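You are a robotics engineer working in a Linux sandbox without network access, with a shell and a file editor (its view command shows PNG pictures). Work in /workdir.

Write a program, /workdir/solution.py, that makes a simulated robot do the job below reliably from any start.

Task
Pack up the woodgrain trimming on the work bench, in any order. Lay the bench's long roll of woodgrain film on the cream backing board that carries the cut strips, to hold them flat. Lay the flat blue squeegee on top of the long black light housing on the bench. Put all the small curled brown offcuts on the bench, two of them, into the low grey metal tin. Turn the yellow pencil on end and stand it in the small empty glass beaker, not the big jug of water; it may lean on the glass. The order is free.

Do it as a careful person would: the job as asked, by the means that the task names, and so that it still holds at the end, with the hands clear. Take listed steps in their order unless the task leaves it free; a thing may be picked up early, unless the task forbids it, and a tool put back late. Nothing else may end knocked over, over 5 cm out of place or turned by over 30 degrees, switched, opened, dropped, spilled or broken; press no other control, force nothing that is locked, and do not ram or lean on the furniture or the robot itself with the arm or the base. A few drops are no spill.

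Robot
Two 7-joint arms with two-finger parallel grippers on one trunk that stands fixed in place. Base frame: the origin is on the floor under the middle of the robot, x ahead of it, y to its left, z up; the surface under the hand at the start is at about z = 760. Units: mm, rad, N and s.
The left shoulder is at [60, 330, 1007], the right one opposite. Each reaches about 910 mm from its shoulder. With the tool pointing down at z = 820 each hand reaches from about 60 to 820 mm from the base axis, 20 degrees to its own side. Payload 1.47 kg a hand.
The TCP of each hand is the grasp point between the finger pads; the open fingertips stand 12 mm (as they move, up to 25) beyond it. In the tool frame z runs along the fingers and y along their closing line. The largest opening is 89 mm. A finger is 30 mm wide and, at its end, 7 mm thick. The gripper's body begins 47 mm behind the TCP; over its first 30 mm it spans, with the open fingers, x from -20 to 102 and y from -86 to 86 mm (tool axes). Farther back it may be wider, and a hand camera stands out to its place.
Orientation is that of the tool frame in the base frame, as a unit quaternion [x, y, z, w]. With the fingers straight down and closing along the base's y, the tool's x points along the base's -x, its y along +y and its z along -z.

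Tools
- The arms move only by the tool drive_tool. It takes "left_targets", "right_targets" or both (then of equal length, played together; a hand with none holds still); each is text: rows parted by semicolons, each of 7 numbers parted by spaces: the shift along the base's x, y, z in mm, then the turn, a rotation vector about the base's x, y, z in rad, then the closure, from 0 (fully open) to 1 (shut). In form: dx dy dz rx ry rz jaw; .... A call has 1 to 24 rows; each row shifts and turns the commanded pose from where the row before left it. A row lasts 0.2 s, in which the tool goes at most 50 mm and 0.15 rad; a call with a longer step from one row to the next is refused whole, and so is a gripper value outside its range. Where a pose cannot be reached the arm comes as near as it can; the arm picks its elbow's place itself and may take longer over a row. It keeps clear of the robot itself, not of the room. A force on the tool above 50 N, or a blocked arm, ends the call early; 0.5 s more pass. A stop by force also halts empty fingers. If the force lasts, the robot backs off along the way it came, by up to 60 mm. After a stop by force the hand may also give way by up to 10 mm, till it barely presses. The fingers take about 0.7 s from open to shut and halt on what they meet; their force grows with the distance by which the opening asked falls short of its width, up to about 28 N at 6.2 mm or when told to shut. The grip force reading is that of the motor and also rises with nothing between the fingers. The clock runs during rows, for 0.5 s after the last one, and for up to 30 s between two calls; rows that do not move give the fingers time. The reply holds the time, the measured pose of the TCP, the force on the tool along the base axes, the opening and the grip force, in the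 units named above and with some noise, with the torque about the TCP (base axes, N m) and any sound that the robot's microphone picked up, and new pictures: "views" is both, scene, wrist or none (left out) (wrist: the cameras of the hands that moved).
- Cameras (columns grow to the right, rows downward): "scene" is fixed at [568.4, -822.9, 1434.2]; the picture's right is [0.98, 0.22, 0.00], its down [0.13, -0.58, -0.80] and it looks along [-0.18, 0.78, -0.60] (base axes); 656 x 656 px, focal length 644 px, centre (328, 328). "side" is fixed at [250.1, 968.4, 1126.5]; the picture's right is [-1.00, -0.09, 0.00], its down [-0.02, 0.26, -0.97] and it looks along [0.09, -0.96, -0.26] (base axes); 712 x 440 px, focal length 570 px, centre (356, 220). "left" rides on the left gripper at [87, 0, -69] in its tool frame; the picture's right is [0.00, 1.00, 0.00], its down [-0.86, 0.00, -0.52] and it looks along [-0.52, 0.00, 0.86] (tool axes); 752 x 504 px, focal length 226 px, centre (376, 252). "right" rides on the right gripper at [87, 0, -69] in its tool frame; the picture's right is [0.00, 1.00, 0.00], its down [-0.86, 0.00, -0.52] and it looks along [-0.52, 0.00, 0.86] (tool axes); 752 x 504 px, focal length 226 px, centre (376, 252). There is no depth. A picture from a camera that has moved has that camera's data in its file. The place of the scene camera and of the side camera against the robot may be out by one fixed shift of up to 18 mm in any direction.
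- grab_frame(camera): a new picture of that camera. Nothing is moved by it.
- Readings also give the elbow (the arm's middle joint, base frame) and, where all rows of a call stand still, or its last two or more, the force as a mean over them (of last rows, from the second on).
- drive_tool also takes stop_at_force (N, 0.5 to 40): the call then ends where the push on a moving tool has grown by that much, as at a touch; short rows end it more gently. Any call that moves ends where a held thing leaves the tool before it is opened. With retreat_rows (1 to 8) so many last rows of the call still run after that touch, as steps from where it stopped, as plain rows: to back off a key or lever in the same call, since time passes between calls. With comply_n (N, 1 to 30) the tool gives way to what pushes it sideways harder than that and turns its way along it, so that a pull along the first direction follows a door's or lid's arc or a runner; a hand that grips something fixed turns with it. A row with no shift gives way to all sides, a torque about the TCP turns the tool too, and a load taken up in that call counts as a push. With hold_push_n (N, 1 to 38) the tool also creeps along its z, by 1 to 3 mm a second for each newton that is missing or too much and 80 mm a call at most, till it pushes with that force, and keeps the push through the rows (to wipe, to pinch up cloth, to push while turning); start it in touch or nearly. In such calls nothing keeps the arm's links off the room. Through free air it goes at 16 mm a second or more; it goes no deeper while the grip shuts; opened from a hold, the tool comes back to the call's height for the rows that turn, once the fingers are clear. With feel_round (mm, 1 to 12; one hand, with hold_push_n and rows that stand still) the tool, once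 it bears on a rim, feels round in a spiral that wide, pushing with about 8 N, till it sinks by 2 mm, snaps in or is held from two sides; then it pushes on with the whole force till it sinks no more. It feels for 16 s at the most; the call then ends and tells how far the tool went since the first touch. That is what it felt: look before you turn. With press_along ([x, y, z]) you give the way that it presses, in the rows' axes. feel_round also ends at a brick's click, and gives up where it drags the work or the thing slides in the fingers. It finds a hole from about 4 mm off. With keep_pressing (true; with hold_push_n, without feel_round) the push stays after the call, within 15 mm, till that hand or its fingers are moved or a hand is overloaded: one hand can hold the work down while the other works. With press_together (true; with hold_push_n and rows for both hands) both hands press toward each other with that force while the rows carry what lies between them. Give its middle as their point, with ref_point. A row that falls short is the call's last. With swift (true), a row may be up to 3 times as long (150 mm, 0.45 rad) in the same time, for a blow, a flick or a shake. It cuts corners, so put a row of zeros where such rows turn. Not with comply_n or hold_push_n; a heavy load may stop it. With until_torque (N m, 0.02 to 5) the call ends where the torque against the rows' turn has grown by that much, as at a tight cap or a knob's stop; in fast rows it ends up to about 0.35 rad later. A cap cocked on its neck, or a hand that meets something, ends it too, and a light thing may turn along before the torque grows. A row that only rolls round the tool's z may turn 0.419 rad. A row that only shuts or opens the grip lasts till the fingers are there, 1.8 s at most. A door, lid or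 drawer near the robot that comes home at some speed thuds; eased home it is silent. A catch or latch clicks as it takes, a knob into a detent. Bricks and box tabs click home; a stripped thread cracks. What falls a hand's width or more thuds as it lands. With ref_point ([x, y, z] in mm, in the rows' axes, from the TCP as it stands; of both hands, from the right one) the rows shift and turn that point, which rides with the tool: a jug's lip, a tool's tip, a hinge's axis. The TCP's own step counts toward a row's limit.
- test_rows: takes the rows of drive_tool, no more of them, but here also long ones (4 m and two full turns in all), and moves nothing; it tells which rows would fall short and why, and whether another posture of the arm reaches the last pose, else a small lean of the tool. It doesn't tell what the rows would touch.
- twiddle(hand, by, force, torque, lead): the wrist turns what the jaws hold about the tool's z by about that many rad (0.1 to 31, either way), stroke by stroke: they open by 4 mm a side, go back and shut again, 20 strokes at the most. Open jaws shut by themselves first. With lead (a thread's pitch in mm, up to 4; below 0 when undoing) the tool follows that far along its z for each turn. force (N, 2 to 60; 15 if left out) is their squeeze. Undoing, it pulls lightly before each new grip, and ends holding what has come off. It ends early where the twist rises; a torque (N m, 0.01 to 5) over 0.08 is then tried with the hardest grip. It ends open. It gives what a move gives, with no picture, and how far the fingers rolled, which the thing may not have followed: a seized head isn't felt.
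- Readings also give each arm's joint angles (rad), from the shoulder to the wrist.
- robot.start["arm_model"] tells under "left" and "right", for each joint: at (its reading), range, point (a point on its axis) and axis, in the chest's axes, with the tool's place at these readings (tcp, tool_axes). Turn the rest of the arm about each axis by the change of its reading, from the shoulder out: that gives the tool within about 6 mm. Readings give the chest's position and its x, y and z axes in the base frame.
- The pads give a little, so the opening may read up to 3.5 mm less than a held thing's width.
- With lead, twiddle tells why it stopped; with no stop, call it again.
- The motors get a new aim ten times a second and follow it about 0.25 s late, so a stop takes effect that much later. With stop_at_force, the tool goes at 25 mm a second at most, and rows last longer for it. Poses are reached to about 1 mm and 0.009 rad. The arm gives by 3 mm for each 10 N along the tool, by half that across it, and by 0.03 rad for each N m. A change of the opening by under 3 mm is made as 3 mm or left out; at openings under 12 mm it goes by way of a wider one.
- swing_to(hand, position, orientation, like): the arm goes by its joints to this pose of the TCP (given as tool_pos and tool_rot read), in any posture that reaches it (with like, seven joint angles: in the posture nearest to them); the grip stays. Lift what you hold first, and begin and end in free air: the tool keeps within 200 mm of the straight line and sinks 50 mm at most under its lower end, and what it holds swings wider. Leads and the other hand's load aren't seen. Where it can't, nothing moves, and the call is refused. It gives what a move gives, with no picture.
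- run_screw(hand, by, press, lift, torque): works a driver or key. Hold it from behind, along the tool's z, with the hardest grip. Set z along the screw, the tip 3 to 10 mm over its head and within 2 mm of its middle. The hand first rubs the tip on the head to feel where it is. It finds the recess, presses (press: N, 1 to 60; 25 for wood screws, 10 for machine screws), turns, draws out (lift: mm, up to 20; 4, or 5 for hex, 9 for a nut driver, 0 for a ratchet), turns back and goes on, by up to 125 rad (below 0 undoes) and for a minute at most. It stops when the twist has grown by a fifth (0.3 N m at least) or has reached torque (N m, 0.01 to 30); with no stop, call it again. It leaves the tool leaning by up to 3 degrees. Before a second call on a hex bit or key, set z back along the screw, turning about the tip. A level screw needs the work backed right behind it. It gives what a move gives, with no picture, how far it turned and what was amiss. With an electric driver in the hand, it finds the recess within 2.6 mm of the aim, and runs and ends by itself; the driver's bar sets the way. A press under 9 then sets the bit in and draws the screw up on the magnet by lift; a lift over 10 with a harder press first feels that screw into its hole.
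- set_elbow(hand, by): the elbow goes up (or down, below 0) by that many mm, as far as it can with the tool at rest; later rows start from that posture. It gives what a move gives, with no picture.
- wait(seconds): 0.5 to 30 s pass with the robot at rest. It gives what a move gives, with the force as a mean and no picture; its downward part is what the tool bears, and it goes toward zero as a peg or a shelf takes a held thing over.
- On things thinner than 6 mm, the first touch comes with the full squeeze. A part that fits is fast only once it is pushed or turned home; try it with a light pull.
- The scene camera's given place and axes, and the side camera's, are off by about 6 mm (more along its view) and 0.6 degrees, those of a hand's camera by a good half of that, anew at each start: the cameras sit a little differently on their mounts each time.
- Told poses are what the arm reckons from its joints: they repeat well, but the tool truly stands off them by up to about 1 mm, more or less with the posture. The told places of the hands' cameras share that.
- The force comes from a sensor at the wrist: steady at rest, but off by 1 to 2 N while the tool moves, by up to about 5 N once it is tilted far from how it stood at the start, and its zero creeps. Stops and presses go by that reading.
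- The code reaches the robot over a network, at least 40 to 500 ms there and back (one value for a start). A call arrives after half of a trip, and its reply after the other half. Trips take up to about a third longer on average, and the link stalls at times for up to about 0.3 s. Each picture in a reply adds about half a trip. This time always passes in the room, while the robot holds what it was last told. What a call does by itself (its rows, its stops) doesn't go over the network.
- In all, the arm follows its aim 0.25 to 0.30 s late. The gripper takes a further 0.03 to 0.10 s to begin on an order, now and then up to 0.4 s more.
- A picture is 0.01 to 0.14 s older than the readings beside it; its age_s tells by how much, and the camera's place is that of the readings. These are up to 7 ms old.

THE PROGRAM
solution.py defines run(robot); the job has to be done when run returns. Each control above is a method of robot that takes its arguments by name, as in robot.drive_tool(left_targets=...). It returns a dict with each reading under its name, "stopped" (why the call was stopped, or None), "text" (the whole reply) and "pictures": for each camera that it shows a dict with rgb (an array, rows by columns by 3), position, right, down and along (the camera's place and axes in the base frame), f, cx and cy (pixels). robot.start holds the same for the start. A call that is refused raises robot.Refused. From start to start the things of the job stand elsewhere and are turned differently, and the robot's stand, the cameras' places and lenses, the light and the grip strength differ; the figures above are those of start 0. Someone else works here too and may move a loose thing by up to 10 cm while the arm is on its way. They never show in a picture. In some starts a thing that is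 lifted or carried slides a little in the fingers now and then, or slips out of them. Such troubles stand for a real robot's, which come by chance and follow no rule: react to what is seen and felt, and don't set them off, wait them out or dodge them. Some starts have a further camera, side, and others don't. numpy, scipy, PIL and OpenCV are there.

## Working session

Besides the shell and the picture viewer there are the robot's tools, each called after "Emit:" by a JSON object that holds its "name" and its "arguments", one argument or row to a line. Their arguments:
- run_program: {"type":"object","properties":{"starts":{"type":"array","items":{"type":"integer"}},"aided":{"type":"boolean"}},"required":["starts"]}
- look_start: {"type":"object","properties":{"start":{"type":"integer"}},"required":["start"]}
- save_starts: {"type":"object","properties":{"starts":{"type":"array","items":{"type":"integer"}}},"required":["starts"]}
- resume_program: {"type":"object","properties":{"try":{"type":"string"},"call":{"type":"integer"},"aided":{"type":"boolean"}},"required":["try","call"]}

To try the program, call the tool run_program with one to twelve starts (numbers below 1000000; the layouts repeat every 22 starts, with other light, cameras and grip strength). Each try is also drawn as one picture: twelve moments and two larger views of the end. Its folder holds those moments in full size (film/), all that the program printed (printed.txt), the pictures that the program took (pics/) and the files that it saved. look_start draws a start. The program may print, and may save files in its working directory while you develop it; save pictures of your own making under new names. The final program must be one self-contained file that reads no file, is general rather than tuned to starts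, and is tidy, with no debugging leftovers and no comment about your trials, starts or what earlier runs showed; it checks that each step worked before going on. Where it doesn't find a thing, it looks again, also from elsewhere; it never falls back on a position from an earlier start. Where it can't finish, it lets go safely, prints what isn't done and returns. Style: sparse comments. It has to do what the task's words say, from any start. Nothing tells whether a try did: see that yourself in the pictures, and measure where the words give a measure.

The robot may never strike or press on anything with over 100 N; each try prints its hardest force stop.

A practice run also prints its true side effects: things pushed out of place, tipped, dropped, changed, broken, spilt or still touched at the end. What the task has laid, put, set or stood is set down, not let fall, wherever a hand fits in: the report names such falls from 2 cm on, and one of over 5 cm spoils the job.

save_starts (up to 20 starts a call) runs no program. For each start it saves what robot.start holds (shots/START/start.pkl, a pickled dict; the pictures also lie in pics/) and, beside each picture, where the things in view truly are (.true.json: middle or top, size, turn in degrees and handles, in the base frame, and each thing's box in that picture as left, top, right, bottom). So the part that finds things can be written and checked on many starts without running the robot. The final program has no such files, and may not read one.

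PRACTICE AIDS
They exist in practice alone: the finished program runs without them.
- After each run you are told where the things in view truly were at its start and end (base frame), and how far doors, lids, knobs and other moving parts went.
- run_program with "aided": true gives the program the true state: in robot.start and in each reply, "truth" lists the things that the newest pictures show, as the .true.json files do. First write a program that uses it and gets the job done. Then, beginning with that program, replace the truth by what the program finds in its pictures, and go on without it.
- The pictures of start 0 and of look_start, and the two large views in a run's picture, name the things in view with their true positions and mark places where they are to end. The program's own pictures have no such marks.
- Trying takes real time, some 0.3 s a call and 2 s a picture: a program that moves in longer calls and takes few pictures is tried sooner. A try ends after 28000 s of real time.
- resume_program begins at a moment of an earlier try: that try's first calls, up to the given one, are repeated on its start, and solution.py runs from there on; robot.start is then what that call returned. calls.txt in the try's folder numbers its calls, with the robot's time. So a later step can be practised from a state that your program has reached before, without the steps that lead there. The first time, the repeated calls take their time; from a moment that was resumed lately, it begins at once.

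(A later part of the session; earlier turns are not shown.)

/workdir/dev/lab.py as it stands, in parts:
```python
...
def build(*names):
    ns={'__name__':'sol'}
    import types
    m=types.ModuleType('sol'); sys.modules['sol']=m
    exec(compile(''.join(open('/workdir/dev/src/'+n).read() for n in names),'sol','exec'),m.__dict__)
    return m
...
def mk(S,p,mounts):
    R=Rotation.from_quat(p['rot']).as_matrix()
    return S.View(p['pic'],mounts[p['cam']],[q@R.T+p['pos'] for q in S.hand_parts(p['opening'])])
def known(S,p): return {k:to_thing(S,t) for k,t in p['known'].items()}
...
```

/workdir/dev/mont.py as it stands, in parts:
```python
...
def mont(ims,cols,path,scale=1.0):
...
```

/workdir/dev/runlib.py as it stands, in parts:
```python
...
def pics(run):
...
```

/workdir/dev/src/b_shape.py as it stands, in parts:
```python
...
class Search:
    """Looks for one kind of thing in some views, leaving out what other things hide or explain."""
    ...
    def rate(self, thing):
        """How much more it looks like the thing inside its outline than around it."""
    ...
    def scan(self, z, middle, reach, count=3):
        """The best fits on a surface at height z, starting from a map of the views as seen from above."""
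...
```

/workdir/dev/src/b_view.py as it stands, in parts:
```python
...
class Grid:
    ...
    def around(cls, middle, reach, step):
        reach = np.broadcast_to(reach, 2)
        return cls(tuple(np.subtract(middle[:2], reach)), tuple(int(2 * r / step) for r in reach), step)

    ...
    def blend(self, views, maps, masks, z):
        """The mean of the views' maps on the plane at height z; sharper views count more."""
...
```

```bash
cd /workdir/dev/src && cat b_shape.py b_scene.py
```

```text
def prism(length, section):
    return np.array([(x, y, z) for x in (-length / 2, length / 2) for y, z in section])


def circle(radius, count):
    return [radius * direction(angle)[:2] for angle in np.arange(count) * 360 / count]


def rod(length, diameter):
    return prism(length, [(y, z + diameter / 2) for y, z in circle(diameter / 2, 12)])


def disc(diameter, z):
    return np.array([(x, y, z) for x, y in circle(diameter / 2, 32)])


def sheet(length, left, right):
    return prism(length, [(left, 4), (right, 4)])


def grown(points, by):
    return np.vstack([points + [x, y, 0] for x, y in circle(by, 8)])


FLAP = np.array([(-1, 22), (12, 24), (31, 46)])

# How each thing looks: convex parts with their surface, drawn in this order.
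# A part without a surface, like the margin around the whole, should look unlike the first part.
LOOKS = {
    'board': [('pale', sheet(560, -80, 80)), ('teak', sheet(510, -72.5, -53.5)),
              ('teak', sheet(536, -43, -21)), ('teak', sheet(510, -9, 13)), ('teak', sheet(430, 26.5, 69.5))],
    'housing': [('black', prism(458, [(-59, 0), (-59, 30), (-36, 50), (36, 50), (59, 30), (59, 0)]))],
    'tin': [('steel', disc(85, 49))],
    'beaker': [('rim', disc(71.5, 93.5)), (None, disc(65.5, 93.5))],
    'roll': [('teak', rod(450, 42)), ('pale', prism(450, FLAP + [0, 21]))],
    'squeegee': [('blue', prism(98, [(-29, 0), (-29, 7), (29, 15), (34, 14), (34, 0)])),
                 ('black', prism(98, [(-34, 2), (-34, 7), (-29, 7)]))],
    'offcut': [('brown', rod(31, 17))],
    'pencil': [('yellow', rod(140, 7.5))],
    'stood': [('yellow', grown(np.array([(-17, 0, 22), (48, 0, 138)]), 4))],
}
MARGIN = {'board': 8, 'housing': 10, 'tin': 8, 'beaker': 3.5, 'roll': 10, 'squeegee': 12,
          'offcut': 6, 'pencil': 6, 'stood': 6}
SURROUND = {kind: grown(parts[0][1], MARGIN[kind]) for kind, parts in LOOKS.items()}


def parts_of(thing, eye):
    """The thing's surround and its parts in the base frame, in drawing order for an eye there."""
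    parts, surround = LOOKS[thing.kind], SURROUND[thing.kind]
    if thing.kind == 'roll':
        cos, sin = direction(thing.spin)[:2]
        section = FLAP @ [[cos, -sin], [sin, cos]]
        chord, sight = section[-1] - section[0], thing.local(eye)[1:] - [0, 21]
        backing = chord[0] * sight[1] - chord[1] * sight[0] > 0
        flap = prism(450, section + [0, 21])
        parts = [parts[0], ('pale' if backing else 'teak', flap)][::1 if section[1] @ sight > 0 else -1]
        surround = np.vstack([surround, grown(flap, MARGIN['roll'])])
    return [(surface, thing.world(points)) for surface, points in [(None, surround), *parts]]


def body_of(thing):
    if thing.kind == 'tin':
        return thing.world(np.vstack([disc(88, 0), disc(88, 50)]))
    return grown(np.vstack([points for _, points in parts_of(thing, thing.foot)[1:]]), 3)


def outline(pixels):
    return cv2.convexHull(np.round(16 * pixels).astype(np.int32))


class Search:
    """Looks for one kind of thing in some views, leaving out what other things hide or explain."""

    def __init__(self, kind, views, hiders, board):
        self.kind, self.views = kind, views
        self.surfaces = list(dict.fromkeys(surface for surface, _ in LOOKS[kind] if surface))
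        self.maps, self.masks = [], []
        for view in views:
            mask = view.free.copy()
            for thing in hiders:
                view.paint(mask, body_of(thing), 0)
            maps = np.dstack([view.shows[surface] for surface in self.surfaces])
            if kind in ('roll', 'offcut'):
                maps *= 1 - self.explained(view, board)
            self.maps.append(maps)
            self.masks.append(mask)

    def explained(self, view, board):
        labels = np.zeros(view.free.shape, np.uint8)
        for surface, points in parts_of(board, view.place)[1:]:
            view.paint(labels, points, 1 + (surface == 'teak'))
        share = {'pale': labels == 1, 'teak': labels == 2, 'brown': 0.3 * (labels == 2)}
        return np.dstack([cv2.dilate(np.float32(share[surface]), np.ones((3, 3))) for surface in self.surfaces])

    def draw(self, labels, parts, origin=0):
        for surface, pixels in parts:
            label = 2 + self.surfaces.index(surface) if surface else 1
            cv2.fillConvexPoly(labels, outline(pixels - origin), label, shift=4)
        return labels

    def rate(self, thing):
        """How much more it looks like the thing inside its outline than around it."""
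        sums, counts = np.zeros(2), np.zeros(2)
        for view, maps, mask in zip(self.views, self.maps, self.masks):
            parts = [(surface, view.project(points)) for surface, points in parts_of(thing, view.place)]
            low = np.maximum(parts[0][1].min(axis=0), 0).astype(int)
            high = np.minimum(parts[0][1].max(axis=0) + 2, mask.shape[::-1]).astype(int)
            if (high <= low).any():
                continue
            box = np.s_[low[1]:high[1], low[0]:high[0]]
            labels = self.draw(np.zeros_like(mask[box]), parts, low) * mask[box]
            for label in range(1, len(self.surfaces) + 2):
                region = (labels == label).view(np.uint8)
                count = cv2.countNonZero(region)
                sums[int(label > 1)] += count * cv2.mean(maps[box], region)[max(label - 2, 0)]
                counts[int(label > 1)] += count
        around, inside = sums / (counts + 20)
        return inside - around

    def polish(self, thing):
        best = replace(thing, quality=self.rate(thing))
        moves = [(1, 0, 0, 0), (0, 1, 0, 0), (0, 0, np.degrees(2 / SIZE[self.kind][0]), 0), (0, 0, 0, 5)]
        moves = moves[:{'tin': 2, 'beaker': 2, 'roll': 4}.get(self.kind, 3)]
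        for step in (4, 2, 1):
            for _ in range(8):
                start = best
                for move, sign in itertools.product(moves, (step, -step)):
                    along, across, turn, spin = np.multiply(move, sign)
                    x, y, _ = best.world([along, across, 0])
                    trial = replace(best, x=x, y=y, yaw=best.yaw + turn, spin=best.spin + spin)
                    trial.quality = self.rate(trial)
                    if trial.quality > best.quality + 0.001:
                        best = trial
                if best is start:
                    break
        return best

    def kernels(self, yaw, spin, step):
        parts = parts_of(Thing(self.kind, 0, 0, yaw, spin=spin), np.array([0, 0, 1e4]))
        parts = [(surface, points[:, :2] / step) for surface, points in parts]
        half = np.ceil(np.abs(parts[0][1]).max(axis=0)).astype(int)
        labels = self.draw(np.zeros(2 * half[::-1] + 1, np.uint8), parts, -half)
        kernels = [np.float32((labels == 2 + index) / (labels > 1).sum()) for index in range(len(self.surfaces))]
        kernels[0] -= (labels == 1) / (labels == 1).sum()
        return kernels

    def scan(self, z, middle, reach, count=3):
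        """The best fits on a surface at height z, starting from a map of the views as seen from above."""
        length, width, _ = SIZE[self.kind]
        grid = Grid.around(middle, reach, 4.0 if length > 400 else 1.5 if self.kind == 'beaker' else 2.0)
        level = z + LOOKS[self.kind][0][1][:, 2].mean()
        means = grid.blend(self.views, self.maps, self.masks, level)
        period = 1 if self.kind in ROUND else 180 if len(self.surfaces) == 1 else 360
        turns = list(itertools.product(np.arange(0, period, np.clip(1400 / length, 3, 22.5)),
                                       (0, 75) if self.kind == 'roll' else (0,)))
        scores = np.array([sum(cv2.filter2D(mean, -1, kernel, borderType=cv2.BORDER_CONSTANT)
                               for mean, kernel in zip(means, self.kernels(*turn, grid.step))) for turn in turns])
        best, found = scores.max(axis=0), []
        for _ in range(count):
            _, _, _, (column, row) = cv2.minMaxLoc(best)
            yaw, spin = turns[scores[:, row, column].argmax()]
            x, y, _ = grid.at(np.array([column, row]), z)
            found.append(self.polish(Thing(self.kind, x, y, yaw, z, spin)))
            cv2.circle(best, (column, row), int(max(width / 2, 20) / grid.step), -1, -1)
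        return sorted(found, key=lambda thing: -thing.quality)


# The least quality of fit that counts as a sighting.
SURE = {'board': 0.25, 'housing': 0.45, 'tin': 0.55, 'beaker': 0.2, 'roll': 0.17, 'squeegee': 0.4,
        'offcut': 0.3, 'pencil': 0.35, 'stood': 0.25}
WHOLE_BENCH = ((560, 50), (420, 680))


class Scene:
    """What is known of the bench: the homes, the things still loose and those put away."""

    def __init__(self):
        self.homes, self.loose, self.placed = {}, [], []
        self.set_down = set()
        self.in_tin = 0.0
        self.bare = None

    def others(self, *left_out):
        things = [*self.homes.values(), *self.loose, *self.placed]
        return [thing for thing in things if all(thing is not other for other in left_out)]

    def search(self, kind, views, *left_out):
        hiders = [thing for thing in self.others(*left_out)
                  if thing.kind in ('tin', 'roll', 'squeegee', 'offcut')]
        return Search(kind, views, hiders, self.homes.get('board'))

    def support(self, thing):
        under = [home.top for home in (self.homes.get('board'), self.homes.get('housing'))
                 if home and thing.kind in HOME and home.outside(thing.foot) < 0]
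        return max(under, default=BENCH)

    def find(self, search, middle, reach, guess=None):
        """The best sighting in a region, or None; one at the guessed place is preferred."""
        found = search.scan(BENCH, middle, reach)
        housing = self.homes.get('housing')
        if search.kind == 'squeegee':
            found += search.scan(housing.top, housing.foot, 280, 1)
        found = [thing if thing.z == self.support(thing) else search.polish(replace(thing, z=self.support(thing)))
                 for thing in found]
        if guess:
            found.append(search.polish(guess))
        best = max(found, key=lambda thing: thing.quality * (1.25 if guess and thing is found[-1] else 1))
        return best if best.quality > SURE[search.kind] else None

    def at_home(self, thing):
        home = self.homes[HOME[thing.kind]]
        if thing.kind == 'roll':
            return home.outside(thing.world([(-215, 0, 0), (215, 0, 0)])).max() < -20
        return thing.kind == 'squeegee' and home.outside(thing.foot) < -32

    def file(self, thing):
        done = thing.kind in self.set_down and self.at_home(thing)
        (self.placed if done else self.loose).append(thing)

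    def read(self, views):
        known, self.homes, self.loose, self.placed = self.homes, {}, [], []
        for kind in ('board', 'housing', 'tin', 'beaker'):
            home = self.find(self.search(kind, views), *WHOLE_BENCH, known.get(kind))
            if home is None:
                return
            if kind == 'board' and not any(view.mount.any() for view in views):
                calibrate(views, home)
                home = self.search(kind, views).polish(home)
            self.homes[kind] = home
        for kind in ('squeegee', 'roll', 'pencil', 'offcut', 'offcut'):
            thing = self.find_stood(views) if kind == 'pencil' else None
            if thing:
                self.placed.append(thing)
            elif thing := self.find(self.search(kind, views), *WHOLE_BENCH):
                self.file(thing)
        grid = Grid.around((380, 50), 400, 5.0)
        wood = grid.blend(views, [view.shows['wood'] for view in views], [view.free for view in views], BENCH)[0]
        room = cv2.distanceTransform(np.uint8(cv2.medianBlur(wood, 5) > 0.5), cv2.DIST_L2, 3) * grid.step
        self.bare = grid.points(BENCH)[::6, ::6][room[::6, ::6] > 70]

    def find_stood(self, views):
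        beaker, search = self.homes['beaker'], self.search('stood', views)
        leans = [Thing('stood', beaker.x, beaker.y, yaw) for yaw in range(0, 360, 6)]
        best = search.polish(max(leans, key=search.rate))
        return best if best.quality > SURE['stood'] else None

    def follow(self, thing, view):
        """Note where the thing is now; returns how far it has shifted, or None if it is not seen."""
        reach = 130 + SIZE[thing.kind][0] / 2
        seen = self.find(self.search(thing.kind, [view], thing), thing.foot, reach, thing)
        if seen is None:
            return None
        shift = seen.shift_from(thing)
        vars(thing).update(vars(seen))
        return shift

    def look_into_tin(self, view):
        """Measure the brown in the tin, in offcuts."""
        tin, opening = self.homes['tin'], np.zeros_like(view.free)
        self.follow(tin, view)
        view.paint(opening, tin.world(disc(78, 50)), 1)
        floor = view.from_above(view.shows['warm'] * opening, Grid.around(tin.foot, 45, 1.0), BENCH + 14)
        self.in_tin = floor.sum() / np.prod(SIZE['offcut'][:2])

    def spots(self):
        """Bare places on the bench in front of the robot, where one hand can leave a thing for the other."""
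        free = [point for point in self.bare if min(thing.outside(point) for thing in self.others()) > 70]
        free.sort(key=lambda point: np.hypot(point[0] - 350, point[1]))
        return [Thing('spot', x, y) for x, y, _ in free[:1]]
```

```bash
cd /workdir/dev/src && cat c_arm.py d_plan.py
```

```text
class Arm:
    def __init__(self, robot, name):
        self.robot, self.name = robot, name
        self.side = 1 if name == 'left' else -1
        start = robot.start
        self.shoulder = np.add(start['chest position'], start['arm_model'][name]['point'][1])
        self.camera = Camera(name)
        self.gap = FULL_GAP
        self.held = None
        self.note(start)

    def note(self, reply):
        self.axes = Rotation.from_quat(reply[self.name + '_tool_rot']).as_matrix()
        heading = np.degrees(np.arctan2(self.axes[0, 1], -self.axes[1, 1]))
        tilt = np.degrees(np.arctan2(self.axes[2, 0], -self.axes[2, 2]))
        place = reply[self.name + '_tool_pos']
        wound = self.outward(place) + self.side * np.degrees(reply[self.name + '_joint angles'][6])
        self.pose = np.array([*place, wound + wrap(heading - wound), tilt])
        self.opening = reply[self.name + '_opening']
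        self.force = np.array(reply[self.name + '_ft_force'])
        self.torque = np.array(reply[self.name + '_ft_torque'])

    def outward(self, point):
        return bearing(np.asarray(point)[:2] - self.shoulder[:2])

    def unwound(self, pose):
        """The same pose, with the heading that the last joint can turn to."""
        outward = self.outward(pose)
        return np.array([*pose[:3], outward + wrap(pose[3] - outward), pose[4]])

    def wrist(self, pose):
        along = tool_axes(pose)[:, 2]
        behind = pose[:3] - 247 * along
        out = behind - self.shoulder
        out -= along * (out @ along)
        return behind - 76 * out / max(np.linalg.norm(out), 1e-6)

    def strain(self, pose):
        """A cost that grows as the arm nears the ends of its reach or of its last joint."""
        span = np.linalg.norm(self.wrist(pose) - self.shoulder)
        if not 150 < span < 636:
            return np.inf
        twist = abs(pose[3] - self.outward(pose))
        return (max(span - 600, 0) + max(220 - span, 0)) / 3 + max(twist - 100, 0) / 4

    def rows(self, poses):
        place, axes, rows = self.pose[:3], self.axes, []
        for pose in poses:
            turn = Rotation.from_matrix(tool_axes(pose) @ axes.T).as_rotvec()
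            values = [*(pose[:3] - place), *turn, 1 - self.gap / FULL_GAP]
            rows.append(' '.join(f'{value:.5f}' for value in values))
            place, axes = pose[:3], tool_axes(pose)
        return {self.name + '_targets': ';'.join(rows)}

    def reaches(self, path):
        for step in range(60, 400, 20):
            poses = np.vstack([between(a, b, step, step / 5) for a, b in zip([self.pose, *path], path)])
            if len(poses) <= 24:
                break
        try:
            return 'fall short' not in self.robot.test_rows(**self.rows(poses))['text']
        except self.robot.Refused:
            return False

    def drive(self, poses, **options):
        reply = self.robot.drive_tool(**self.rows(poses), **options)
        self.note(reply)
        if self.held and not self.grips(self.held.kind):
            kind, self.held = self.held.kind, None
            raise Setback(f'the {kind} slipped out of the fingers')
        return reply['stopped']

    def grips(self, kind):
        return self.opening > self.gap + 1 and abs(self.opening - SIZE[kind][1]) < 4.5

    def go(self, *path, step=40):
        for goal in path:
            while True:
                poses = between(self.pose, goal, step, step / 6)
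                stopped = self.drive(poses[:24])
                miss = self.pose - poses[:24][-1]
                if stopped or np.linalg.norm(miss[:3]) > 8 or np.abs(miss[3:]).max() > 4:
                    raise Setback(f'the {self.name} arm did not arrive ({stopped})')
                if len(poses) <= 24:
                    break

    def swing(self, pose):
        """Go by the joints, into a posture with the elbow out that suits the whole bench."""
        outward = self.side * np.radians(self.outward(pose))
        out = np.interp(np.linalg.norm(pose[:2] - self.shoulder[:2]), [250, 650], [2.0, 0.7])
        twist = self.side * np.radians(pose[3]) - outward
        like = [-outward - out, 0.7, out * 0.8, 1.8, -0.5, 1.3, twist + 0.3]
        try:
            reply = self.robot.swing_to(
                hand=self.name, position=pose[:3].tolist(), like=np.clip(like, -3, 3).tolist(),
                orientation=Rotation.from_matrix(tool_axes(pose)).as_quat().tolist())
        except self.robot.Refused:
            return self.go(pose)
        self.note(reply)
        if reply['stopped']:
            raise Setback(f"the {self.name} arm was stopped ({reply['stopped']})")

    def feel(self, goal, force):
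        """Go slowly till the goal or a touch; returns how far above the goal it ends."""
        distance = np.linalg.norm(goal[:3] - self.pose[:3])
        self.drive(between(self.pose, goal, max(3, distance / 23), 5), stop_at_force=force)
        return self.pose[2] - goal[2]

    def grip(self, gap):
        self.gap = float(np.clip(gap, 0, FULL_GAP))
        self.drive([self.pose])

    def rest(self, seconds=0.5):
        self.note(self.robot.wait(seconds=seconds))

    def look(self):
        picture = self.robot.grab_frame(camera=self.name)['pictures'][self.name]
        return View(self.camera, picture, self.pose[:3], self.axes, self.opening)

    def spheres(self, pose, gap, load=None):
        """The hand, its wrist and its load as rows of x, y, z and radius."""
        tip = tip_reach(gap)
        parts = [(x, side * (gap / 2 + out), tip - back, radius)
                 for side in (-1, 1) for x in (-11.5, -4, 4, 11.5)
                 for out, back, radius in ((3.5, 3.5, 3.5), (6, 22, 6.5), (7, 40, 8))]
        parts += [(0, side * y, z, radius) for side in (-1, 1)
                  for y, z, radius in ((gap / 3 + 38, -52, 17), (22, -75, 30), (12, -115, 36))]
        parts += [(-40, 0, -104, 28), (87, 0, -72, 24), (55, 0, -108, 18),
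                  (0, 0, -155, 45), (0, 0, -205, 55)]
        parts = np.vstack([parts, load]) if load is not None else np.array(parts)
        parts[:, :3] = parts[:, :3] @ tool_axes(pose).T + pose[:3]
        return np.vstack([parts, [*self.wrist(pose), 60]])


def clearance(spheres, things):
    gaps = [(thing.distance(spheres[:, :3]) - spheres[:, 3]).min() for thing in things]
    return min(gaps, default=np.inf)


@dataclass
class Hold:
    """How a thing sits in the hand: its middle in the tool frame, and the tool's tilt
    at which it lies level."""
    kind: str
    middle: np.ndarray
    tilt: float

    def point(self, along, up=0.0):
        cos, sin = np.cos(np.radians(self.tilt)), np.sin(np.radians(self.tilt))
        return self.middle + along * np.array([cos, 0, sin]) + up * np.array([sin, 0, -cos])

    @property
    def foot(self):
        return self.point(0, -SIZE[self.kind][2] / 2)

    @property
    def spheres(self):
        length, width, height = SIZE[self.kind]
        reach = (length - height) / 2
        return np.array([[*(self.point(along) + [0, across, 0]), height / 2]
                         for along in np.linspace(-reach, reach, 2 + int(length / 30))
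                         for across in {(height - width) / 2, 0, (width - height) / 2}])


# Ways to take each thing, as (cost, value): the tool's tilt, how far behind the
# thing's middle it is gripped, and the opening with which the fingers come down.
TILTS = {'roll': [(0, 0)],
         'squeegee': [(0, 0), (8, 15), (14, 25), (22, 35), (36, 45)],
         'offcut': [(0, 0), (25, 20)],
         'pencil': [(0, 32), (8, 45), (12, 18)]}
GRIP_POINTS = {'roll': [(0, 0), (20, 20), (20, -20)],
               'squeegee': [(0, 0), (8, 12)],
               'offcut': [(0, 0), (10, 8), (10, -8)],
               'pencil': [(0, 52), (6, 64), (10, 38)]}
OPENINGS = {'roll': [(0, 84), (8, 64)],
            'squeegee': [(0, FULL_GAP), (10, 81)],
            'offcut': [(0, 44), (8, 29)],
            'pencil': [(0, 34), (8, 20)]}
TIP_HEIGHT = {'roll': 7.0, 'squeegee': 0.7, 'offcut': 1.5, 'pencil': 0.3}
HOVER = {'roll': 130, 'squeegee': 75, 'offcut': 70, 'pencil': 75}
SQUEEZE = {'roll': 8, 'squeegee': 8, 'offcut': 3, 'pencil': 8}
SET_DOWN_FORCE = {'roll': 10, 'squeegee': 4, 'offcut': 3, 'pencil': 3}
PENCIL_LEAN = 16.0
LIFT = {'roll': 45, 'squeegee': 30, 'offcut': 28, 'pencil': 22}


@dataclass
class Grasp:
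    arm: Arm
    tilt: float
    behind: float
    gap: float
    heading: float
    floor: float = 0.0

    def on(self, thing):
        """The tool's pose for gripping the thing, and the hold that results."""
        heading = self.heading + wrap(thing.yaw - self.heading, 180)
        tilt = np.radians(self.tilt)
        corner = np.array([-PAD_HALF, 0, tip_reach(SIZE[thing.kind][1])])
        patch = min(PAD_HALF, 2 / max(np.tan(tilt), 1e-6))
        target = thing.foot - (self.behind + patch) * direction(heading)
        target[2] = max(target[2] + TIP_HEIGHT[thing.kind], self.floor)
        pose = pose_for(corner, target, heading, self.tilt)
        middle = (thing.foot + [0, 0, SIZE[thing.kind][2] / 2] - pose[:3]) @ tool_axes(pose)
        return pose, Hold(thing.kind, middle, self.tilt)


@dataclass
class Drop:
    cost: float
    pose: np.ndarray
    hover: np.ndarray


def drops(arm, hold, home):
    """Poses from which the held thing can be let go on or in its home."""
    outward = arm.outward(home.foot)
    found = []

    def add(cost, point, target, heading, tilt, rise):
        pose = arm.unwound(pose_for(point, target, heading, tilt))
        hover = raised(pose, rise)
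        found.append(Drop(cost + max(arm.strain(pose), arm.strain(hover)), pose, hover))

    if home.kind == 'board':
        for flip in (0, 180):
            add(0, hold.foot, home.world([0, 0, SIZE['board'][2]]), home.yaw + flip, hold.tilt, 41)
    elif home.kind == 'housing':
        across = outward + wrap(home.yaw + 90 - outward, 180)
        turns = [(0, across - 90), (0, across + 90), (3, across), (5, outward)]
        for along, (cost, heading) in itertools.product((0, 40, -40, 80, -80, 125, -125), turns):
            target = home.world([along, 0, SIZE['housing'][2]])
            add(cost + abs(along) / 6, hold.foot, target, heading, hold.tilt, 35)
    elif home.kind == 'tin':
        for tilt, turn in [(0, 0), (0, 60), (0, -60), (8, 0), (15, 0), (22, 0)]:
            slope = np.tan(np.radians(tilt))
            floor = 5 + 40 * slope
            corner = np.array([-PAD_HALF, 0, tip_reach(17)])
            target = home.foot + [0, 0, floor] + (18 * slope - PAD_HALF) * direction(outward + turn)
            add(tilt + abs(turn) / 30, corner, target, outward + turn, tilt, 68 - floor)
    elif home.kind == 'beaker':
        middle = bearing(np.array([420.0, 60.0]) - home.foot[:2])
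        for turn in (0, 25, -25, 50, -50):
            target = home.foot + [0, 0, 5] + 13 * direction(middle + turn)
            tip = hold.point(SIZE['pencil'][0] / 2)
            add(abs(turn) / 8, tip, target, middle + turn, hold.tilt - 90 + PENCIL_LEAN, 112)
    else:
        add(0, hold.foot, home.foot, home.yaw, hold.tilt, 20)
        add(0, hold.foot, home.foot, home.yaw + 180, hold.tilt, 20)
    return sorted((drop for drop in found if np.isfinite(drop.cost)), key=lambda drop: drop.cost)
```

```bash
cd /workdir/dev/src && cat e_job.py aided.py hooks.py; cat ../lab.py ../t6.py
```

```text
class Job:
    def __init__(self, robot):
        self.arms = [Arm(robot, 'left'), Arm(robot, 'right')]
        self.scene = Scene()

    # Moving about

    def rise(self, arm):
        if arm.pose[2] < TRAVEL_Z - 15:
            up = at_height(arm.pose, TRAVEL_Z)
            back = max(np.linalg.norm(arm.wrist(up) - arm.shoulder) - 590, 0)
            up[:3] -= back * direction(arm.outward(arm.pose))
            arm.go(up)
        if arm.gap < FULL_GAP:
            arm.grip(FULL_GAP)

    def fly(self, arm, pose):
        """Bring the empty hand to a pose high over the bench, with the other arm out of its way."""
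        for other in self.arms:
            if other is not arm:
                self.park(other)
        self.rise(arm)
        arm.swing(arm.unwound(pose))

    def park(self, arm):
        if arm.pose[1] * arm.side < 600 or arm.pose[2] < 1060:
            self.rise(arm)
            arm.swing(np.array([300, 650 * arm.side, 1080, 0, 0.0]))

    # Looking

    def survey(self):
        views = []
        for arm in sorted(self.arms, key=lambda arm: abs(arm.pose[1])):
            for x, y, heading in ((330, 220, -170), (600, 40, -90), (350, 300, 0)):
                self.fly(arm, np.array([x, 70 + y * arm.side, 1040, heading * arm.side, 0.0]))
                views.append(arm.look())
        self.scene.read(views)

    def follow(self, thing, arm):
        """Look at the thing once more and note its place; returns how far it has shifted."""
        return self.scene.follow(thing, arm.look())

    # Planning

    def grasps(self, thing, home):
        """Ways to take the thing that are clear of its neighbours, cheapest first."""
        board, kind, found = self.scene.homes['board'], thing.kind, []
        others = [other for other in self.scene.others(thing, board) if other.top > thing.z + 1]
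        choices = itertools.product(self.arms, (0, 180), TILTS[kind], GRIP_POINTS[kind], OPENINGS[kind])
        for arm, flip, *picked in choices:
            costs, values = zip(*picked)
            grasp = Grasp(arm, *values, arm.unwound([*thing.foot, thing.yaw + flip, 0])[3])
            pose, hold = grasp.on(thing)
            strain = max(arm.strain(pose), arm.strain(raised(pose, HOVER[kind])))
            if not np.isfinite(strain):
                continue
            if clearance(arm.spheres(pose, grasp.gap), [board]) < 0:
                grasp.floor, strain = board.top + 0.5, strain + 15
                pose, hold = grasp.on(thing)
            ends = drops(arm, hold, home)
            room = clearance(arm.spheres(pose, grasp.gap), others)
            if ends and room > 0:
                cost = sum(costs) + strain + 5 * max(8 - room, 0) + abs(arm.pose[1]) / 400
                cost += min(end.cost + abs(end.pose[3] - pose[3]) / 15 for end in ends)
                found.append((cost, grasp, ends))
        return [entry[1:] for entry in sorted(found, key=lambda entry: entry[0])]

    def choose(self, thing, home):
        """The best grasp whose whole way the arm can go; leaves that arm above the thing."""
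        tried = set()
        for grasp, ends in self.grasps(thing, home):
            arm, (pose, _) = grasp.arm, grasp.on(thing)
            if (arm, grasp.heading, grasp.tilt) in tried:
                continue
            tried.add((arm, grasp.heading, grasp.tilt))
            above = at_height(pose, TRAVEL_Z)
            above[:3] -= max(np.linalg.norm(arm.wrist(above) - arm.shoulder) - 590, 0) * direction(arm.outward(pose))
            if np.abs(above - arm.pose).max() > 3:
                self.fly(arm, above)
            there = [raised(pose, HOVER[thing.kind]), pose, raised(pose, 50)]
            if any(arm.reaches(there + [end.hover, end.pose]) for end in ends[:3]):
                return grasp
        return None

    def route(self, arm, goal):
        """The lowest clear way for the held thing to the goal, bent round what is in between."""
        load, others, best = arm.held.spheres, self.scene.others(), (np.inf, None)
        board = self.scene.homes['board']
        sideways = direction(bearing(goal - arm.pose) + 90)
        far = np.linalg.norm(goal[:2] - arm.pose[:2]) > 150
        for bend, lift in itertools.product((0, 70, -70, 140, -140) if far else (0,), range(0, 200, 12)):
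            if lift + abs(bend) / 6 >= best[0]:
                continue
            first = raised(arm.pose, lift)
            last = at_height(goal, max(goal[2], first[2]))
            path = [first, last]
            if bend:
                path.insert(1, (first + last) / 2 + [*(bend * sideways), 0, 0])
            poses = np.vstack([between(a, b, 20, 10) for a, b in zip(path, path[1:])])
            spheres = np.vstack([arm.spheres(pose, arm.opening, load) for pose in poses])
            room = min(clearance(spheres, others), (spheres[:, 2] - spheres[:, 3]).min() - BENCH)
            if room < 11 or not np.isfinite(max(arm.strain(pose) for pose in path)):
                continue
            cost = lift + abs(bend) / 6 + 100 * np.mean(poses[:, 0] < board.x - 300)
            if arm.held.kind in ('offcut', 'pencil'):
                cost += 150 * np.mean(board.outside(poses[:, :3]) < 30)
            if cost < best[0]:
                best = (cost, path[int(lift == 0):])
        return best[1]

    # Picking and placing

    def pick(self, thing, grasp):
        arm, kind = grasp.arm, thing.kind
        for height, gap, slack in ((None, FULL_GAP, 25), (HOVER[kind], FULL_GAP, 20),
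                                   (SIZE[kind][2] + 14, grasp.gap, 10)):
            if height:
                arm.gap = gap
                arm.go(raised(grasp.on(thing)[0], height), step=30)
            if self.follow(thing, arm) > slack:
                raise Moved(f'the {kind} has been moved')
        pose, hold = grasp.on(thing)
        arm.go(raised(pose, SIZE[kind][2] + 4), step=10)
        if arm.feel(pose, 4) > 4:
            raise Setback(f'the fingers met something above the {kind}')
        arm.grip(SIZE[kind][1] - SQUEEZE[kind])
        if not arm.grips(kind):
            raise Setback(f'the fingers closed to {arm.opening:.0f} mm on the {kind}')
        arm.held = hold
        self.scene.loose.remove(thing)
        arm.go(raised(arm.pose, LIFT[kind]), step=8)

    def carry(self, arm, home):
        """Bring the held thing to where the hand's camera sees its home."""
        ends = sorted(drops(arm, arm.held, home), key=lambda end: end.cost + abs(end.pose[3] - arm.pose[3]) / 15)
        for drop in ends[:8]:
            goal = drop.hover.copy()
            if home.kind == 'beaker':
                goal[:3] += 80 * direction(goal[3])
            elif home.kind == 'tin':
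                goal[:3] += 75 * direction(bearing(arm.pose[:3] - goal[:3]))
            path = self.route(arm, goal)
            if path and arm.reaches(path + [at_height(drop.pose, path[-1][2]), drop.pose]):
                arm.go(*path, step=25)
                return drop
        raise Setback(f'there is no way to the {home.kind}')

    def place(self, arm, home):
        kind = arm.held.kind
        for _ in range(5):
            drop, before = self.carry(arm, home), home.foot
            if self.follow(home, arm) > 15:
                continue
            pose = drop.pose + [*(home.foot - before), 0, 0]
            over = at_height(pose, arm.pose[2])
            arm.go(over, step=20)
            short = arm.feel(raised(pose, 0 if home.kind in ROUND else -4), SET_DOWN_FORCE[kind])
            print('short', kind, round(short, 1))
            if self.follow(home, arm) < 15:
                return self.release(arm)
            arm.go(over, step=10)
        raise Setback(f'the {kind} does not come to rest at the {home.kind}')

    def release(self, arm):
        kind, arm.held = arm.held.kind, None
        if kind == 'roll':
            for gap in (47, 51, 55):
                arm.grip(gap)
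        arm.grip(SIZE[kind][1] + {'offcut': 7, 'pencil': 18}.get(kind, 50))
        arm.rest()
        if kind == 'pencil' and arm.pose[4] < 0:
            away = arm.pose.copy()
            away[:3] -= 60 * arm.axes[:, 2]
            arm.go(away, raised(away, 60), step=15)
        else:
            arm.go(raised(arm.pose, HOVER[kind]), step=15)
        arm.grip(FULL_GAP)

    def withdraw(self, arm):
        """After a setback: put down what the hand still holds and take it up out of the way."""
        if arm.held:
            spot = self.scene.free_spots(arm.held.kind, arm.pose)[0]
            self.place(arm, spot)
        if arm.pose[2] < TRAVEL_Z - 15:
            arm.grip(max(arm.gap, arm.opening + 10))
            arm.go(raised(arm.pose, 40), step=15)
            self.rise(arm)

    def step(self):
        """Put one loose thing away, or nearer to its home; false if none can be taken."""
        loose = sorted(self.scene.loose, key=lambda thing: list(HOME).index(thing.kind))
        for thing in loose:
            home = self.scene.homes[HOME[thing.kind]]
            grasp = self.choose(thing, home)
            if grasp:
                self.pick(thing, grasp)
                self.place(grasp.arm, home)
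                self.scene.check(thing.kind, grasp.arm.look())
                return True
            print('NO PLAN', thing)
        return False

    def work(self):
        surveyed = False
        for _ in range(30):
            try:
                for arm in self.arms:
                    self.withdraw(arm) if arm.held or self.scene.stale else None
                if self.scene.stale:
                    self.survey()
                    surveyed = True
                if self.step():
                    surveyed = False
                elif surveyed:
                    return
                else:
                    self.scene.stale = True
            except Moved as reason:
                print(reason)
                surveyed = False
                for arm in self.arms:
                    self.withdraw(arm)
            except Setback as reason:
                print(reason)
                self.scene.stale = True

class Camera:
    def __init__(s,name): s.name=name
class View:
    def __init__(s,camera,picture,tcp,axes,opening): pass
class Scene:
    def __init__(s): s.stale=True; s.homes={}; s.loose=[]; s.placed=[]
    def others(s,*out):
        return [t for t in [*s.homes.values(),*s.loose,*s.placed] if all(t is not o for o in out)]
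    def read(s,views):
        T=truth_things(); s.stale=False
        s.homes={t.kind:t for t in T if t.kind in HOME.values()}
        s.loose=[];s.placed=[]
        for t in T:
            if t.kind in HOME:
                h=s.homes[HOME[t.kind]]
                ok=h.outside(t.foot)<(-25 if t.kind=='roll' else 10 if t.kind=='pencil' else 0) and t.z>700
                if t.z>700: (s.placed if ok else s.loose).append(t)
    def follow(s,thing,view):
        if thing.kind=='spot': return 0
        t=min([t for t in truth_things() if t.kind==thing.kind],key=lambda t:t.shift_from(thing))
        d=t.shift_from(thing); thing.x,thing.y,thing.yaw=t.x,t.y,t.yaw
        return d
    def check(s,kind,view):
        keep=s.homes; s.read([])
    def free_spots(s,kind,near):
        raise RuntimeError('free spot needed')
def run(robot):
    job=Job(robot)
    job.work()
    for arm in job.arms: job.park(arm)

import pickle as _pk, time as _tm
NAMES={'roll of teak film':'roll','waxed backing board':'board','felt-edged squeegee':'squeegee','bare light housing':'housing','curled offcut':'offcut','scrap tin':'tin','pencil':'pencil','lab beaker':'beaker'}
TRUTH={}
def to_thing(t):
    k=NAMES[t['name']]; x,y,_=t['centre']; yaw=t['yaw']
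    if k=='offcut': yaw+=90
    if k=='roll':
        x+=5*np.sin(np.radians(yaw)); y-=5*np.cos(np.radians(yaw))
    return Thing(k,x,y,yaw,BENCH if t['foot_top_z'][0]<763 else t['foot_top_z'][0])
def truth_things():
    out=[]
    for key,t in TRUTH.items():
        th=to_thing(t); th.key=key; out.append(th)
    return out
class Spy:
    def __init__(s,r):
        s.r=r; s.start=r.start; s.Refused=r.Refused; s.last=r.start; s.pics=[]; s.n=0; s.t=0; s.f=open('trace.txt','w')
        s.absorb(r.start,'start',{})
    def absorb(s,r,name,kw):
        if 'time_s' in r: s.last=r; s.t=r['time_s']
        T=[t for t in (r.get('truth') or []) if t['name'] in NAMES]
        offs=[t for t in T if t['name']=='curled offcut']
        new={t['name']:t for t in T if t['name']!='curled offcut'}
        if len(offs)==2:
            if 'o0' in TRUTH and 'o1' in TRUTH:
                d=lambda a,b:np.linalg.norm(np.subtract(a['centre'],b['centre']))
                if min(d(offs[0],TRUTH['o1']),d(offs[1],TRUTH['o0']))<min(d(offs[0],TRUTH['o0']),d(offs[1],TRUTH['o1'])): offs=offs[::-1]
            new['o0'],new['o1']=offs
        elif len(offs)==1:
            ks=[k for k in('o0','o1') if k in TRUTH]
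            k=min(ks,key=lambda k:np.linalg.norm(np.subtract(TRUTH[k]['centre'],offs[0]['centre']))) if ks else 'o0'
            if ks and np.linalg.norm(np.subtract(TRUTH[k]['centre'],offs[0]['centre']))>2 and len(ks)==2:
                hp=[np.array(s.last[h+'_tool_pos']) for h in('left','right')]
                k=getattr(s,'moving',k)
            new[k]=offs[0]
        ch=''
        for k,t in new.items():
            o=TRUTH.get(k)
            if o is not None and (np.linalg.norm(np.subtract(o['centre'],t['centre']))>1.5 or abs(wrap(o['yaw']-t['yaw']))>1.5 or abs(o['tilt']-t['tilt'])>1.5):
                ch+=f" | {NAMES[t['name']]} {t['centre']} y{t['yaw']} t{t['tilt']}"
                if k in('o0','o1'): s.moving=k
                for hh in('left','right'):
                    rel=(np.array(t['centre'])-s.last[hh+'_tool_pos'])@Rotation.from_quat(s.last[hh+'_tool_rot']).as_matrix()
                    if np.linalg.norm(rel)<100: ch+=f' rel{np.round(rel).astype(int).tolist()}'
            TRUTH[k]=t
        h='left' if 'left_targets' in kw else 'right' if 'right_targets' in kw else kw.get('camera',kw.get('hand',''))
        line=f'{s.n} {s.t:.1f} {name} {h}'
        if name in('drive_tool','swing_to'):
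            R=Rotation.from_quat(r[h+'_tool_rot']).as_matrix()
            line+=f" {r[h+'_tool_pos']} h{np.degrees(np.arctan2(R[0,1],-R[1,1])):.0f} t{np.degrees(np.arctan2(R[2,0],-R[2,2])):.0f} o{r[h+'_opening']} F{r[h+'_ft_force']} T{r[h+'_ft_torque']} q{np.round(r[h+'_joint angles'],1).tolist()}"
            if r['stopped']: line+=' STOP '+r['stopped'][:150]
            extra=[k for k in r if 'sound' in k or 'micro' in k or 'heard' in k]
            for k in extra: line+=f' {k}: {r[k]}'
        if name=='test_rows': line+=' '+r['text'][:200]
        if name=='grab_frame': line+=f' pic{len(s.pics)}'
        print(line+ch,file=s.f,flush=True)
        for c,p in (r.get('pictures') or {}).items():
            if c in('left','right'):
                q=dict(p); q['rgb']=cv2.imencode('.png',p['rgb'],[cv2.IMWRITE_PNG_COMPRESSION,1])[1]
                s.pics.append(dict(cam=c,pic=q,call=s.n,t=s.t,truth=r.get('truth'),known=dict(TRUTH),pos=s.last[c+'_tool_pos'],rot=s.last[c+'_tool_rot'],opening=s.last[c+'_opening']))
    def __getattr__(s,name):
        def f(**kw):
            s.n+=1
            try: r=getattr(s.r,name)(**kw)
            except s.Refused as e:
                print(f'{s.n} REFUSED {name} {str(e)[:200]}',file=s.f,flush=True); raise
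            s.absorb(r,name,kw); return r
        return f
_run=run
_print=print
def run(robot):
    spy=Spy(robot)
    def p(*a,**k):
        if 'file' in k: return _print(*a,**k)
        _print(*a); _print('#',*a,file=spy.f,flush=True)
    globals()['print']=p
    try: _run(spy)
    finally: _pk.dump(spy.pics,open('pics.pkl','wb'))
import sys,glob,pickle,time,os
sys.path.insert(0,'/workdir/dev')
from runlib import *; from mont import *
def build(*names):
    ns={'__name__':'sol'}
    import types
    m=types.ModuleType('sol'); sys.modules['sol']=m
    exec(compile(''.join(open('/workdir/dev/src/'+n).read() for n in names),'sol','exec'),m.__dict__)
    return m
NAMES={'roll of teak film':'roll','waxed backing board':'board','felt-edged squeegee':'squeegee','bare light housing':'housing','curled offcut':'offcut','scrap tin':'tin','pencil':'pencil','lab beaker':'beaker'}
def to_thing(S,t):
    k=NAMES[t['name']]; x,y,_=t['centre']; yaw=t['yaw']
    if k=='offcut': yaw+=90
    if k=='roll':
        x+=5*np.sin(np.radians(yaw)); y-=5*np.cos(np.radians(yaw))
    return S.Thing(k,x,y,yaw,760. if t['foot_top_z'][0]<763 else t['foot_top_z'][0])
RUNS=['8_2','8_17']+[f'9_{i}' for i in (0,1,4,6,7,9,10,11,12,14)]+[f'10_{i}' for i in (14,3,15,16,18,20,21)]
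from scipy.spatial.transform import Rotation
def mk(S,p,mounts):
    R=Rotation.from_quat(p['rot']).as_matrix()
    return S.View(p['pic'],mounts[p['cam']],[q@R.T+p['pos'] for q in S.hand_parts(p['opening'])])
def known(S,p): return {k:to_thing(S,t) for k,t in p['known'].items()}
def draw(S,v,things,im=None,col=(0,255,0)):
    im=v.picture['rgb'].copy() if im is None else im
    for t in things:
        for s,pts in S.parts_of(t,v.place)[1:]:
            cv2.polylines(im,[cv2.convexHull(np.round(16*v.project(pts)).astype(np.int32))],True,col,1,cv2.LINE_AA,4)
    return im
def err(S,f,t):
    d=t.local(f.foot); return f'{d[0]:.0f},{d[1]:.0f},{S.wrap(f.yaw-t.yaw,180) if f.kind not in S.ROUND else 0:.0f}'
from lab import *
S=build('a_head.py','b_view.py','b_shape.py','b_scene.py')
def surveys(P):
    out=[];i=0
    while i<len(P)-5:
        if all(abs(p['pos'][2]-1040)<3 for p in P[i:i+6]): out.append(list(range(i,i+6))); i+=6
        else: i+=1
    return out
runs=sys.argv[1:] or RUNS
for r in runs:
    P=pics(r); mounts={'left':np.zeros(6),'right':np.zeros(6)}; sc=S.Scene(); sc.set_down={'roll','squeegee'}
    for n,idx in enumerate(surveys(P)):
        if r=='10_15' and n>1: break
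        V=[mk(S,P[i],mounts) for i in ([0,1] if n==0 else [])+idx]
        t0=time.time(); sc.read(V); K=known(S,P[idx[-1]]); line=f'{r} #{idx[0]} {time.time()-t0:.0f}s'
        for f in sc.others():
            if f.kind=='stood': line+=f' |STOOD q{f.quality:.2f}'; continue
            t=min([t for t in K.values() if t.kind==f.kind],key=lambda t:t.shift_from(f))
            if n==0 or f.kind in S.HOME or f.shift_from(t)>5: line+=f" |{f.kind[:2].upper() if f in sc.placed else f.kind[:2]} {err(S,f,t)} q{f.quality*100:.0f}"
        if n: line+=' homes '+' '.join(f'{h.quality*100:.0f}' for h in sc.homes.values())
        print(line,flush=True)
```

```bash
cd /workdir/dev && cat show.py runlib.py mont.py; python show.py 9_6 2,3,4,5,6,7 3 0.66; ls /workdir/runs 2>/dev/null | tail -5; ls /workdir
```

```text
import sys
from runlib import *; from mont import *
P=pics(sys.argv[1]); ims=[]
idx=[int(a) for a in sys.argv[2].split(',')]
for i in idx:
    im=P[i]['pic']['rgb'].copy(); cv2.putText(im,str(i),(5,25),0,0.9,(0,255,0),2); ims.append(im)
mont(ims,int(sys.argv[3]) if len(sys.argv)>3 else 2,'m0.jpg',float(sys.argv[4]) if len(sys.argv)>4 else 1.0)
import pickle,cv2,numpy as np,glob
def pics(run):
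    run=str(run)
    if '_' in run:
        a,b=run.split('_'); d=f'/workdir/runs/{int(a):03d}_start{b}'
    else: d=glob.glob(f'/workdir/runs/{int(run):03d}_*')[0]
    P=pickle.load(open(d+'/pics.pkl','rb'))
    for p in P: p['pic']['rgb']=cv2.imdecode(p['pic']['rgb'],1)
    return P
import cv2,numpy as np,sys
def mont(ims,cols,path,scale=1.0):
    h=max(i.shape[0] for i in ims); w=max(i.shape[1] for i in ims)
    rows=-(-len(ims)//cols); M=np.zeros((rows*h,cols*w,3),np.uint8)
    for k,i in enumerate(ims):
        if i.ndim==2: i=np.dstack([i]*3)
        M[k//cols*h:k//cols*h+i.shape[0],k%cols*w:k%cols*w+i.shape[1]]=i
    if scale!=1: M=cv2.resize(M,None,fx=scale,fy=scale,interpolation=cv2.INTER_AREA if scale<1 else cv2.INTER_CUBIC)
    cv2.imwrite(path,M[:,:,::-1],[1,92])
010_start16
010_start18
010_start20
010_start21
010_start3
dev
pics
runs
shots
solution.py
start0
```

View /workdir/dev/m0.jpg

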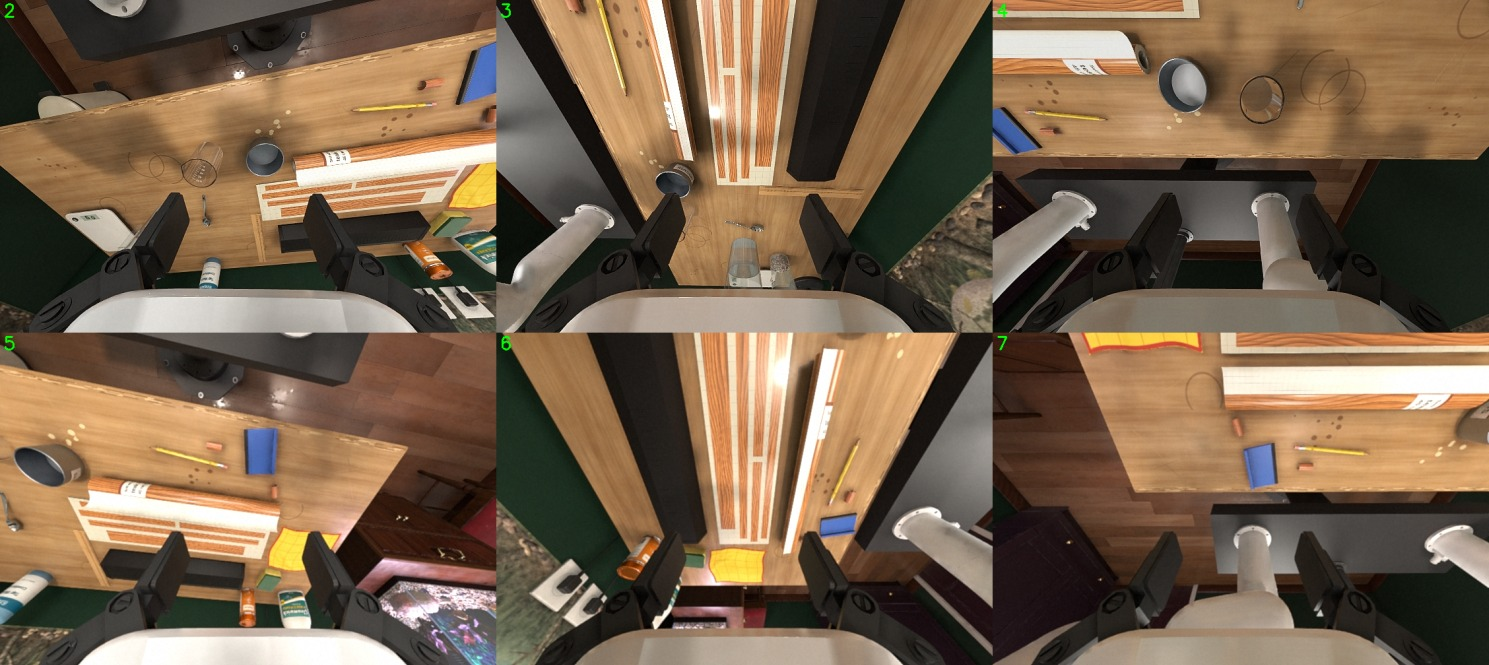

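```bash
cd /workdir/dev && cat > t7.py <<'E'
from lab import *
S=build('a_head.py','b_view.py','b_shape.py','b_scene.py')
ims=[]
for r in ['9_6','10_18','9_11']:
    P=pics(r); mounts={'left':np.zeros(6),'right':np.zeros(6)}
    V=[mk(S,P[i],mounts) for i in range(8)]
    g=S.Grid.around((560,50),(520,900),4.0)
    for surf,z in (('wood',760),('black',787),('pale',764)):
        m=g.blend(V,[v.shows[surf] for v in V],[v.free for v in V],z)[0]
        ims.append(np.uint8(255*np.clip(m,0,1)).T[::-1,::-1].copy())
    K=known(S,P[7])
    for kind in ('housing','board'):
        s=S.Search(kind,V,[],None)
        print(r,kind,[(round(t.x),round(t.y),round(t.yaw),round(t.quality,2)) for t in s.scan(760,*S.WHOLE_BENCH,5)],'true',round(K[kind].x),round(K[kind].y),round(K[kind].yaw),round(s.rate(K[kind]),2))
mont(ims,3,'m0.jpg',1.0)
E
python t7.py
```

```text
Traceback (most recent call last):
  File "/workdir/dev/t7.py", line 14, in <module>
    print(r,kind,[(round(t.x),round(t.y),round(t.yaw),round(t.quality,2)) for t in s.scan(760,*S.WHOLE_BENCH,5)],'true',round(K[kind].x),round(K[kind].y),round(K[kind].yaw),round(s.rate(K[kind]),2))
                                                                                                                              ~^^^^^^
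KeyError: 'housing'
```

View /workdir/dev/m0.jpg

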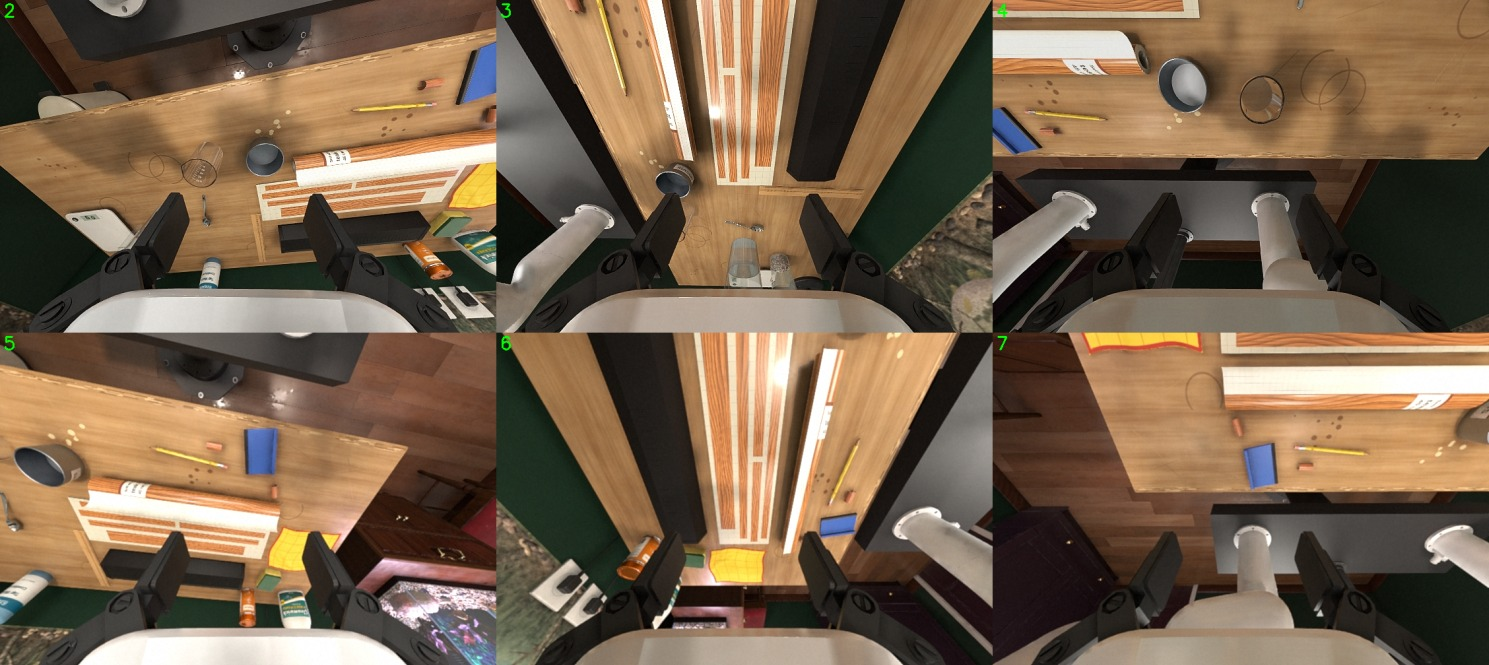

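```bash
cd /workdir/dev && sed -i 's/K=known(S,P\[7\])/K={t.kind:t for t in known(S,P[7]).values()}/' t7.py && python t7.py
```

```text
9_6 housing [(497, 711, 180, np.float64(0.39)), (625, 694, 176, np.float64(0.38)), (698, 701, 177, np.float64(0.37)), (556, 702, 177, np.float64(0.34)), (186, -423, 90, np.float64(0.33))] true 774 120 -90 0.84
9_6 board [(600, 122, 270, np.float64(0.32)), (694, 122, 90, np.float64(0.3)), (600, 42, 270, np.float64(0.29)), (660, 196, 90, np.float64(0.28)), (600, -58, 270, np.float64(0.25))] true 600 120 -90 0.32
10_18 housing [(829, 59, 78, np.float64(0.74)), (618, 646, 0, np.float64(0.42)), (979, -264, 85, np.float64(0.39)), (972, -224, 83, np.float64(0.36)), (961, -115, 80, np.float64(0.27))] true 835 60 77 0.65
10_18 board [(548, 69, 270, np.float64(0.36)), (548, -14, 270, np.float64(0.28)), (640, 67, 90, np.float64(0.28)), (547, 142, 270, np.float64(0.25)), (459, 70, 90, np.float64(0.22))] true 550 70 -90 0.28
9_11 housing [(727, 68, 91, np.float64(0.89)), (727, 50, 91, np.float64(0.84)), (727, 96, 91, np.float64(0.84)), (726, 182, 91, np.float64(0.62)), (728, -53, 91, np.float64(0.61))] true 724 70 -90 0.83
9_11 board [(644, 74, 90, np.float64(0.27)), (464, 72, 90, np.float64(0.19)), (554, 71, 270, np.float64(0.18)), (554, 146, 270, np.float64(0.14)), (556, -10, 271, np.float64(0.13))] true 550 70 -90 0.15
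```

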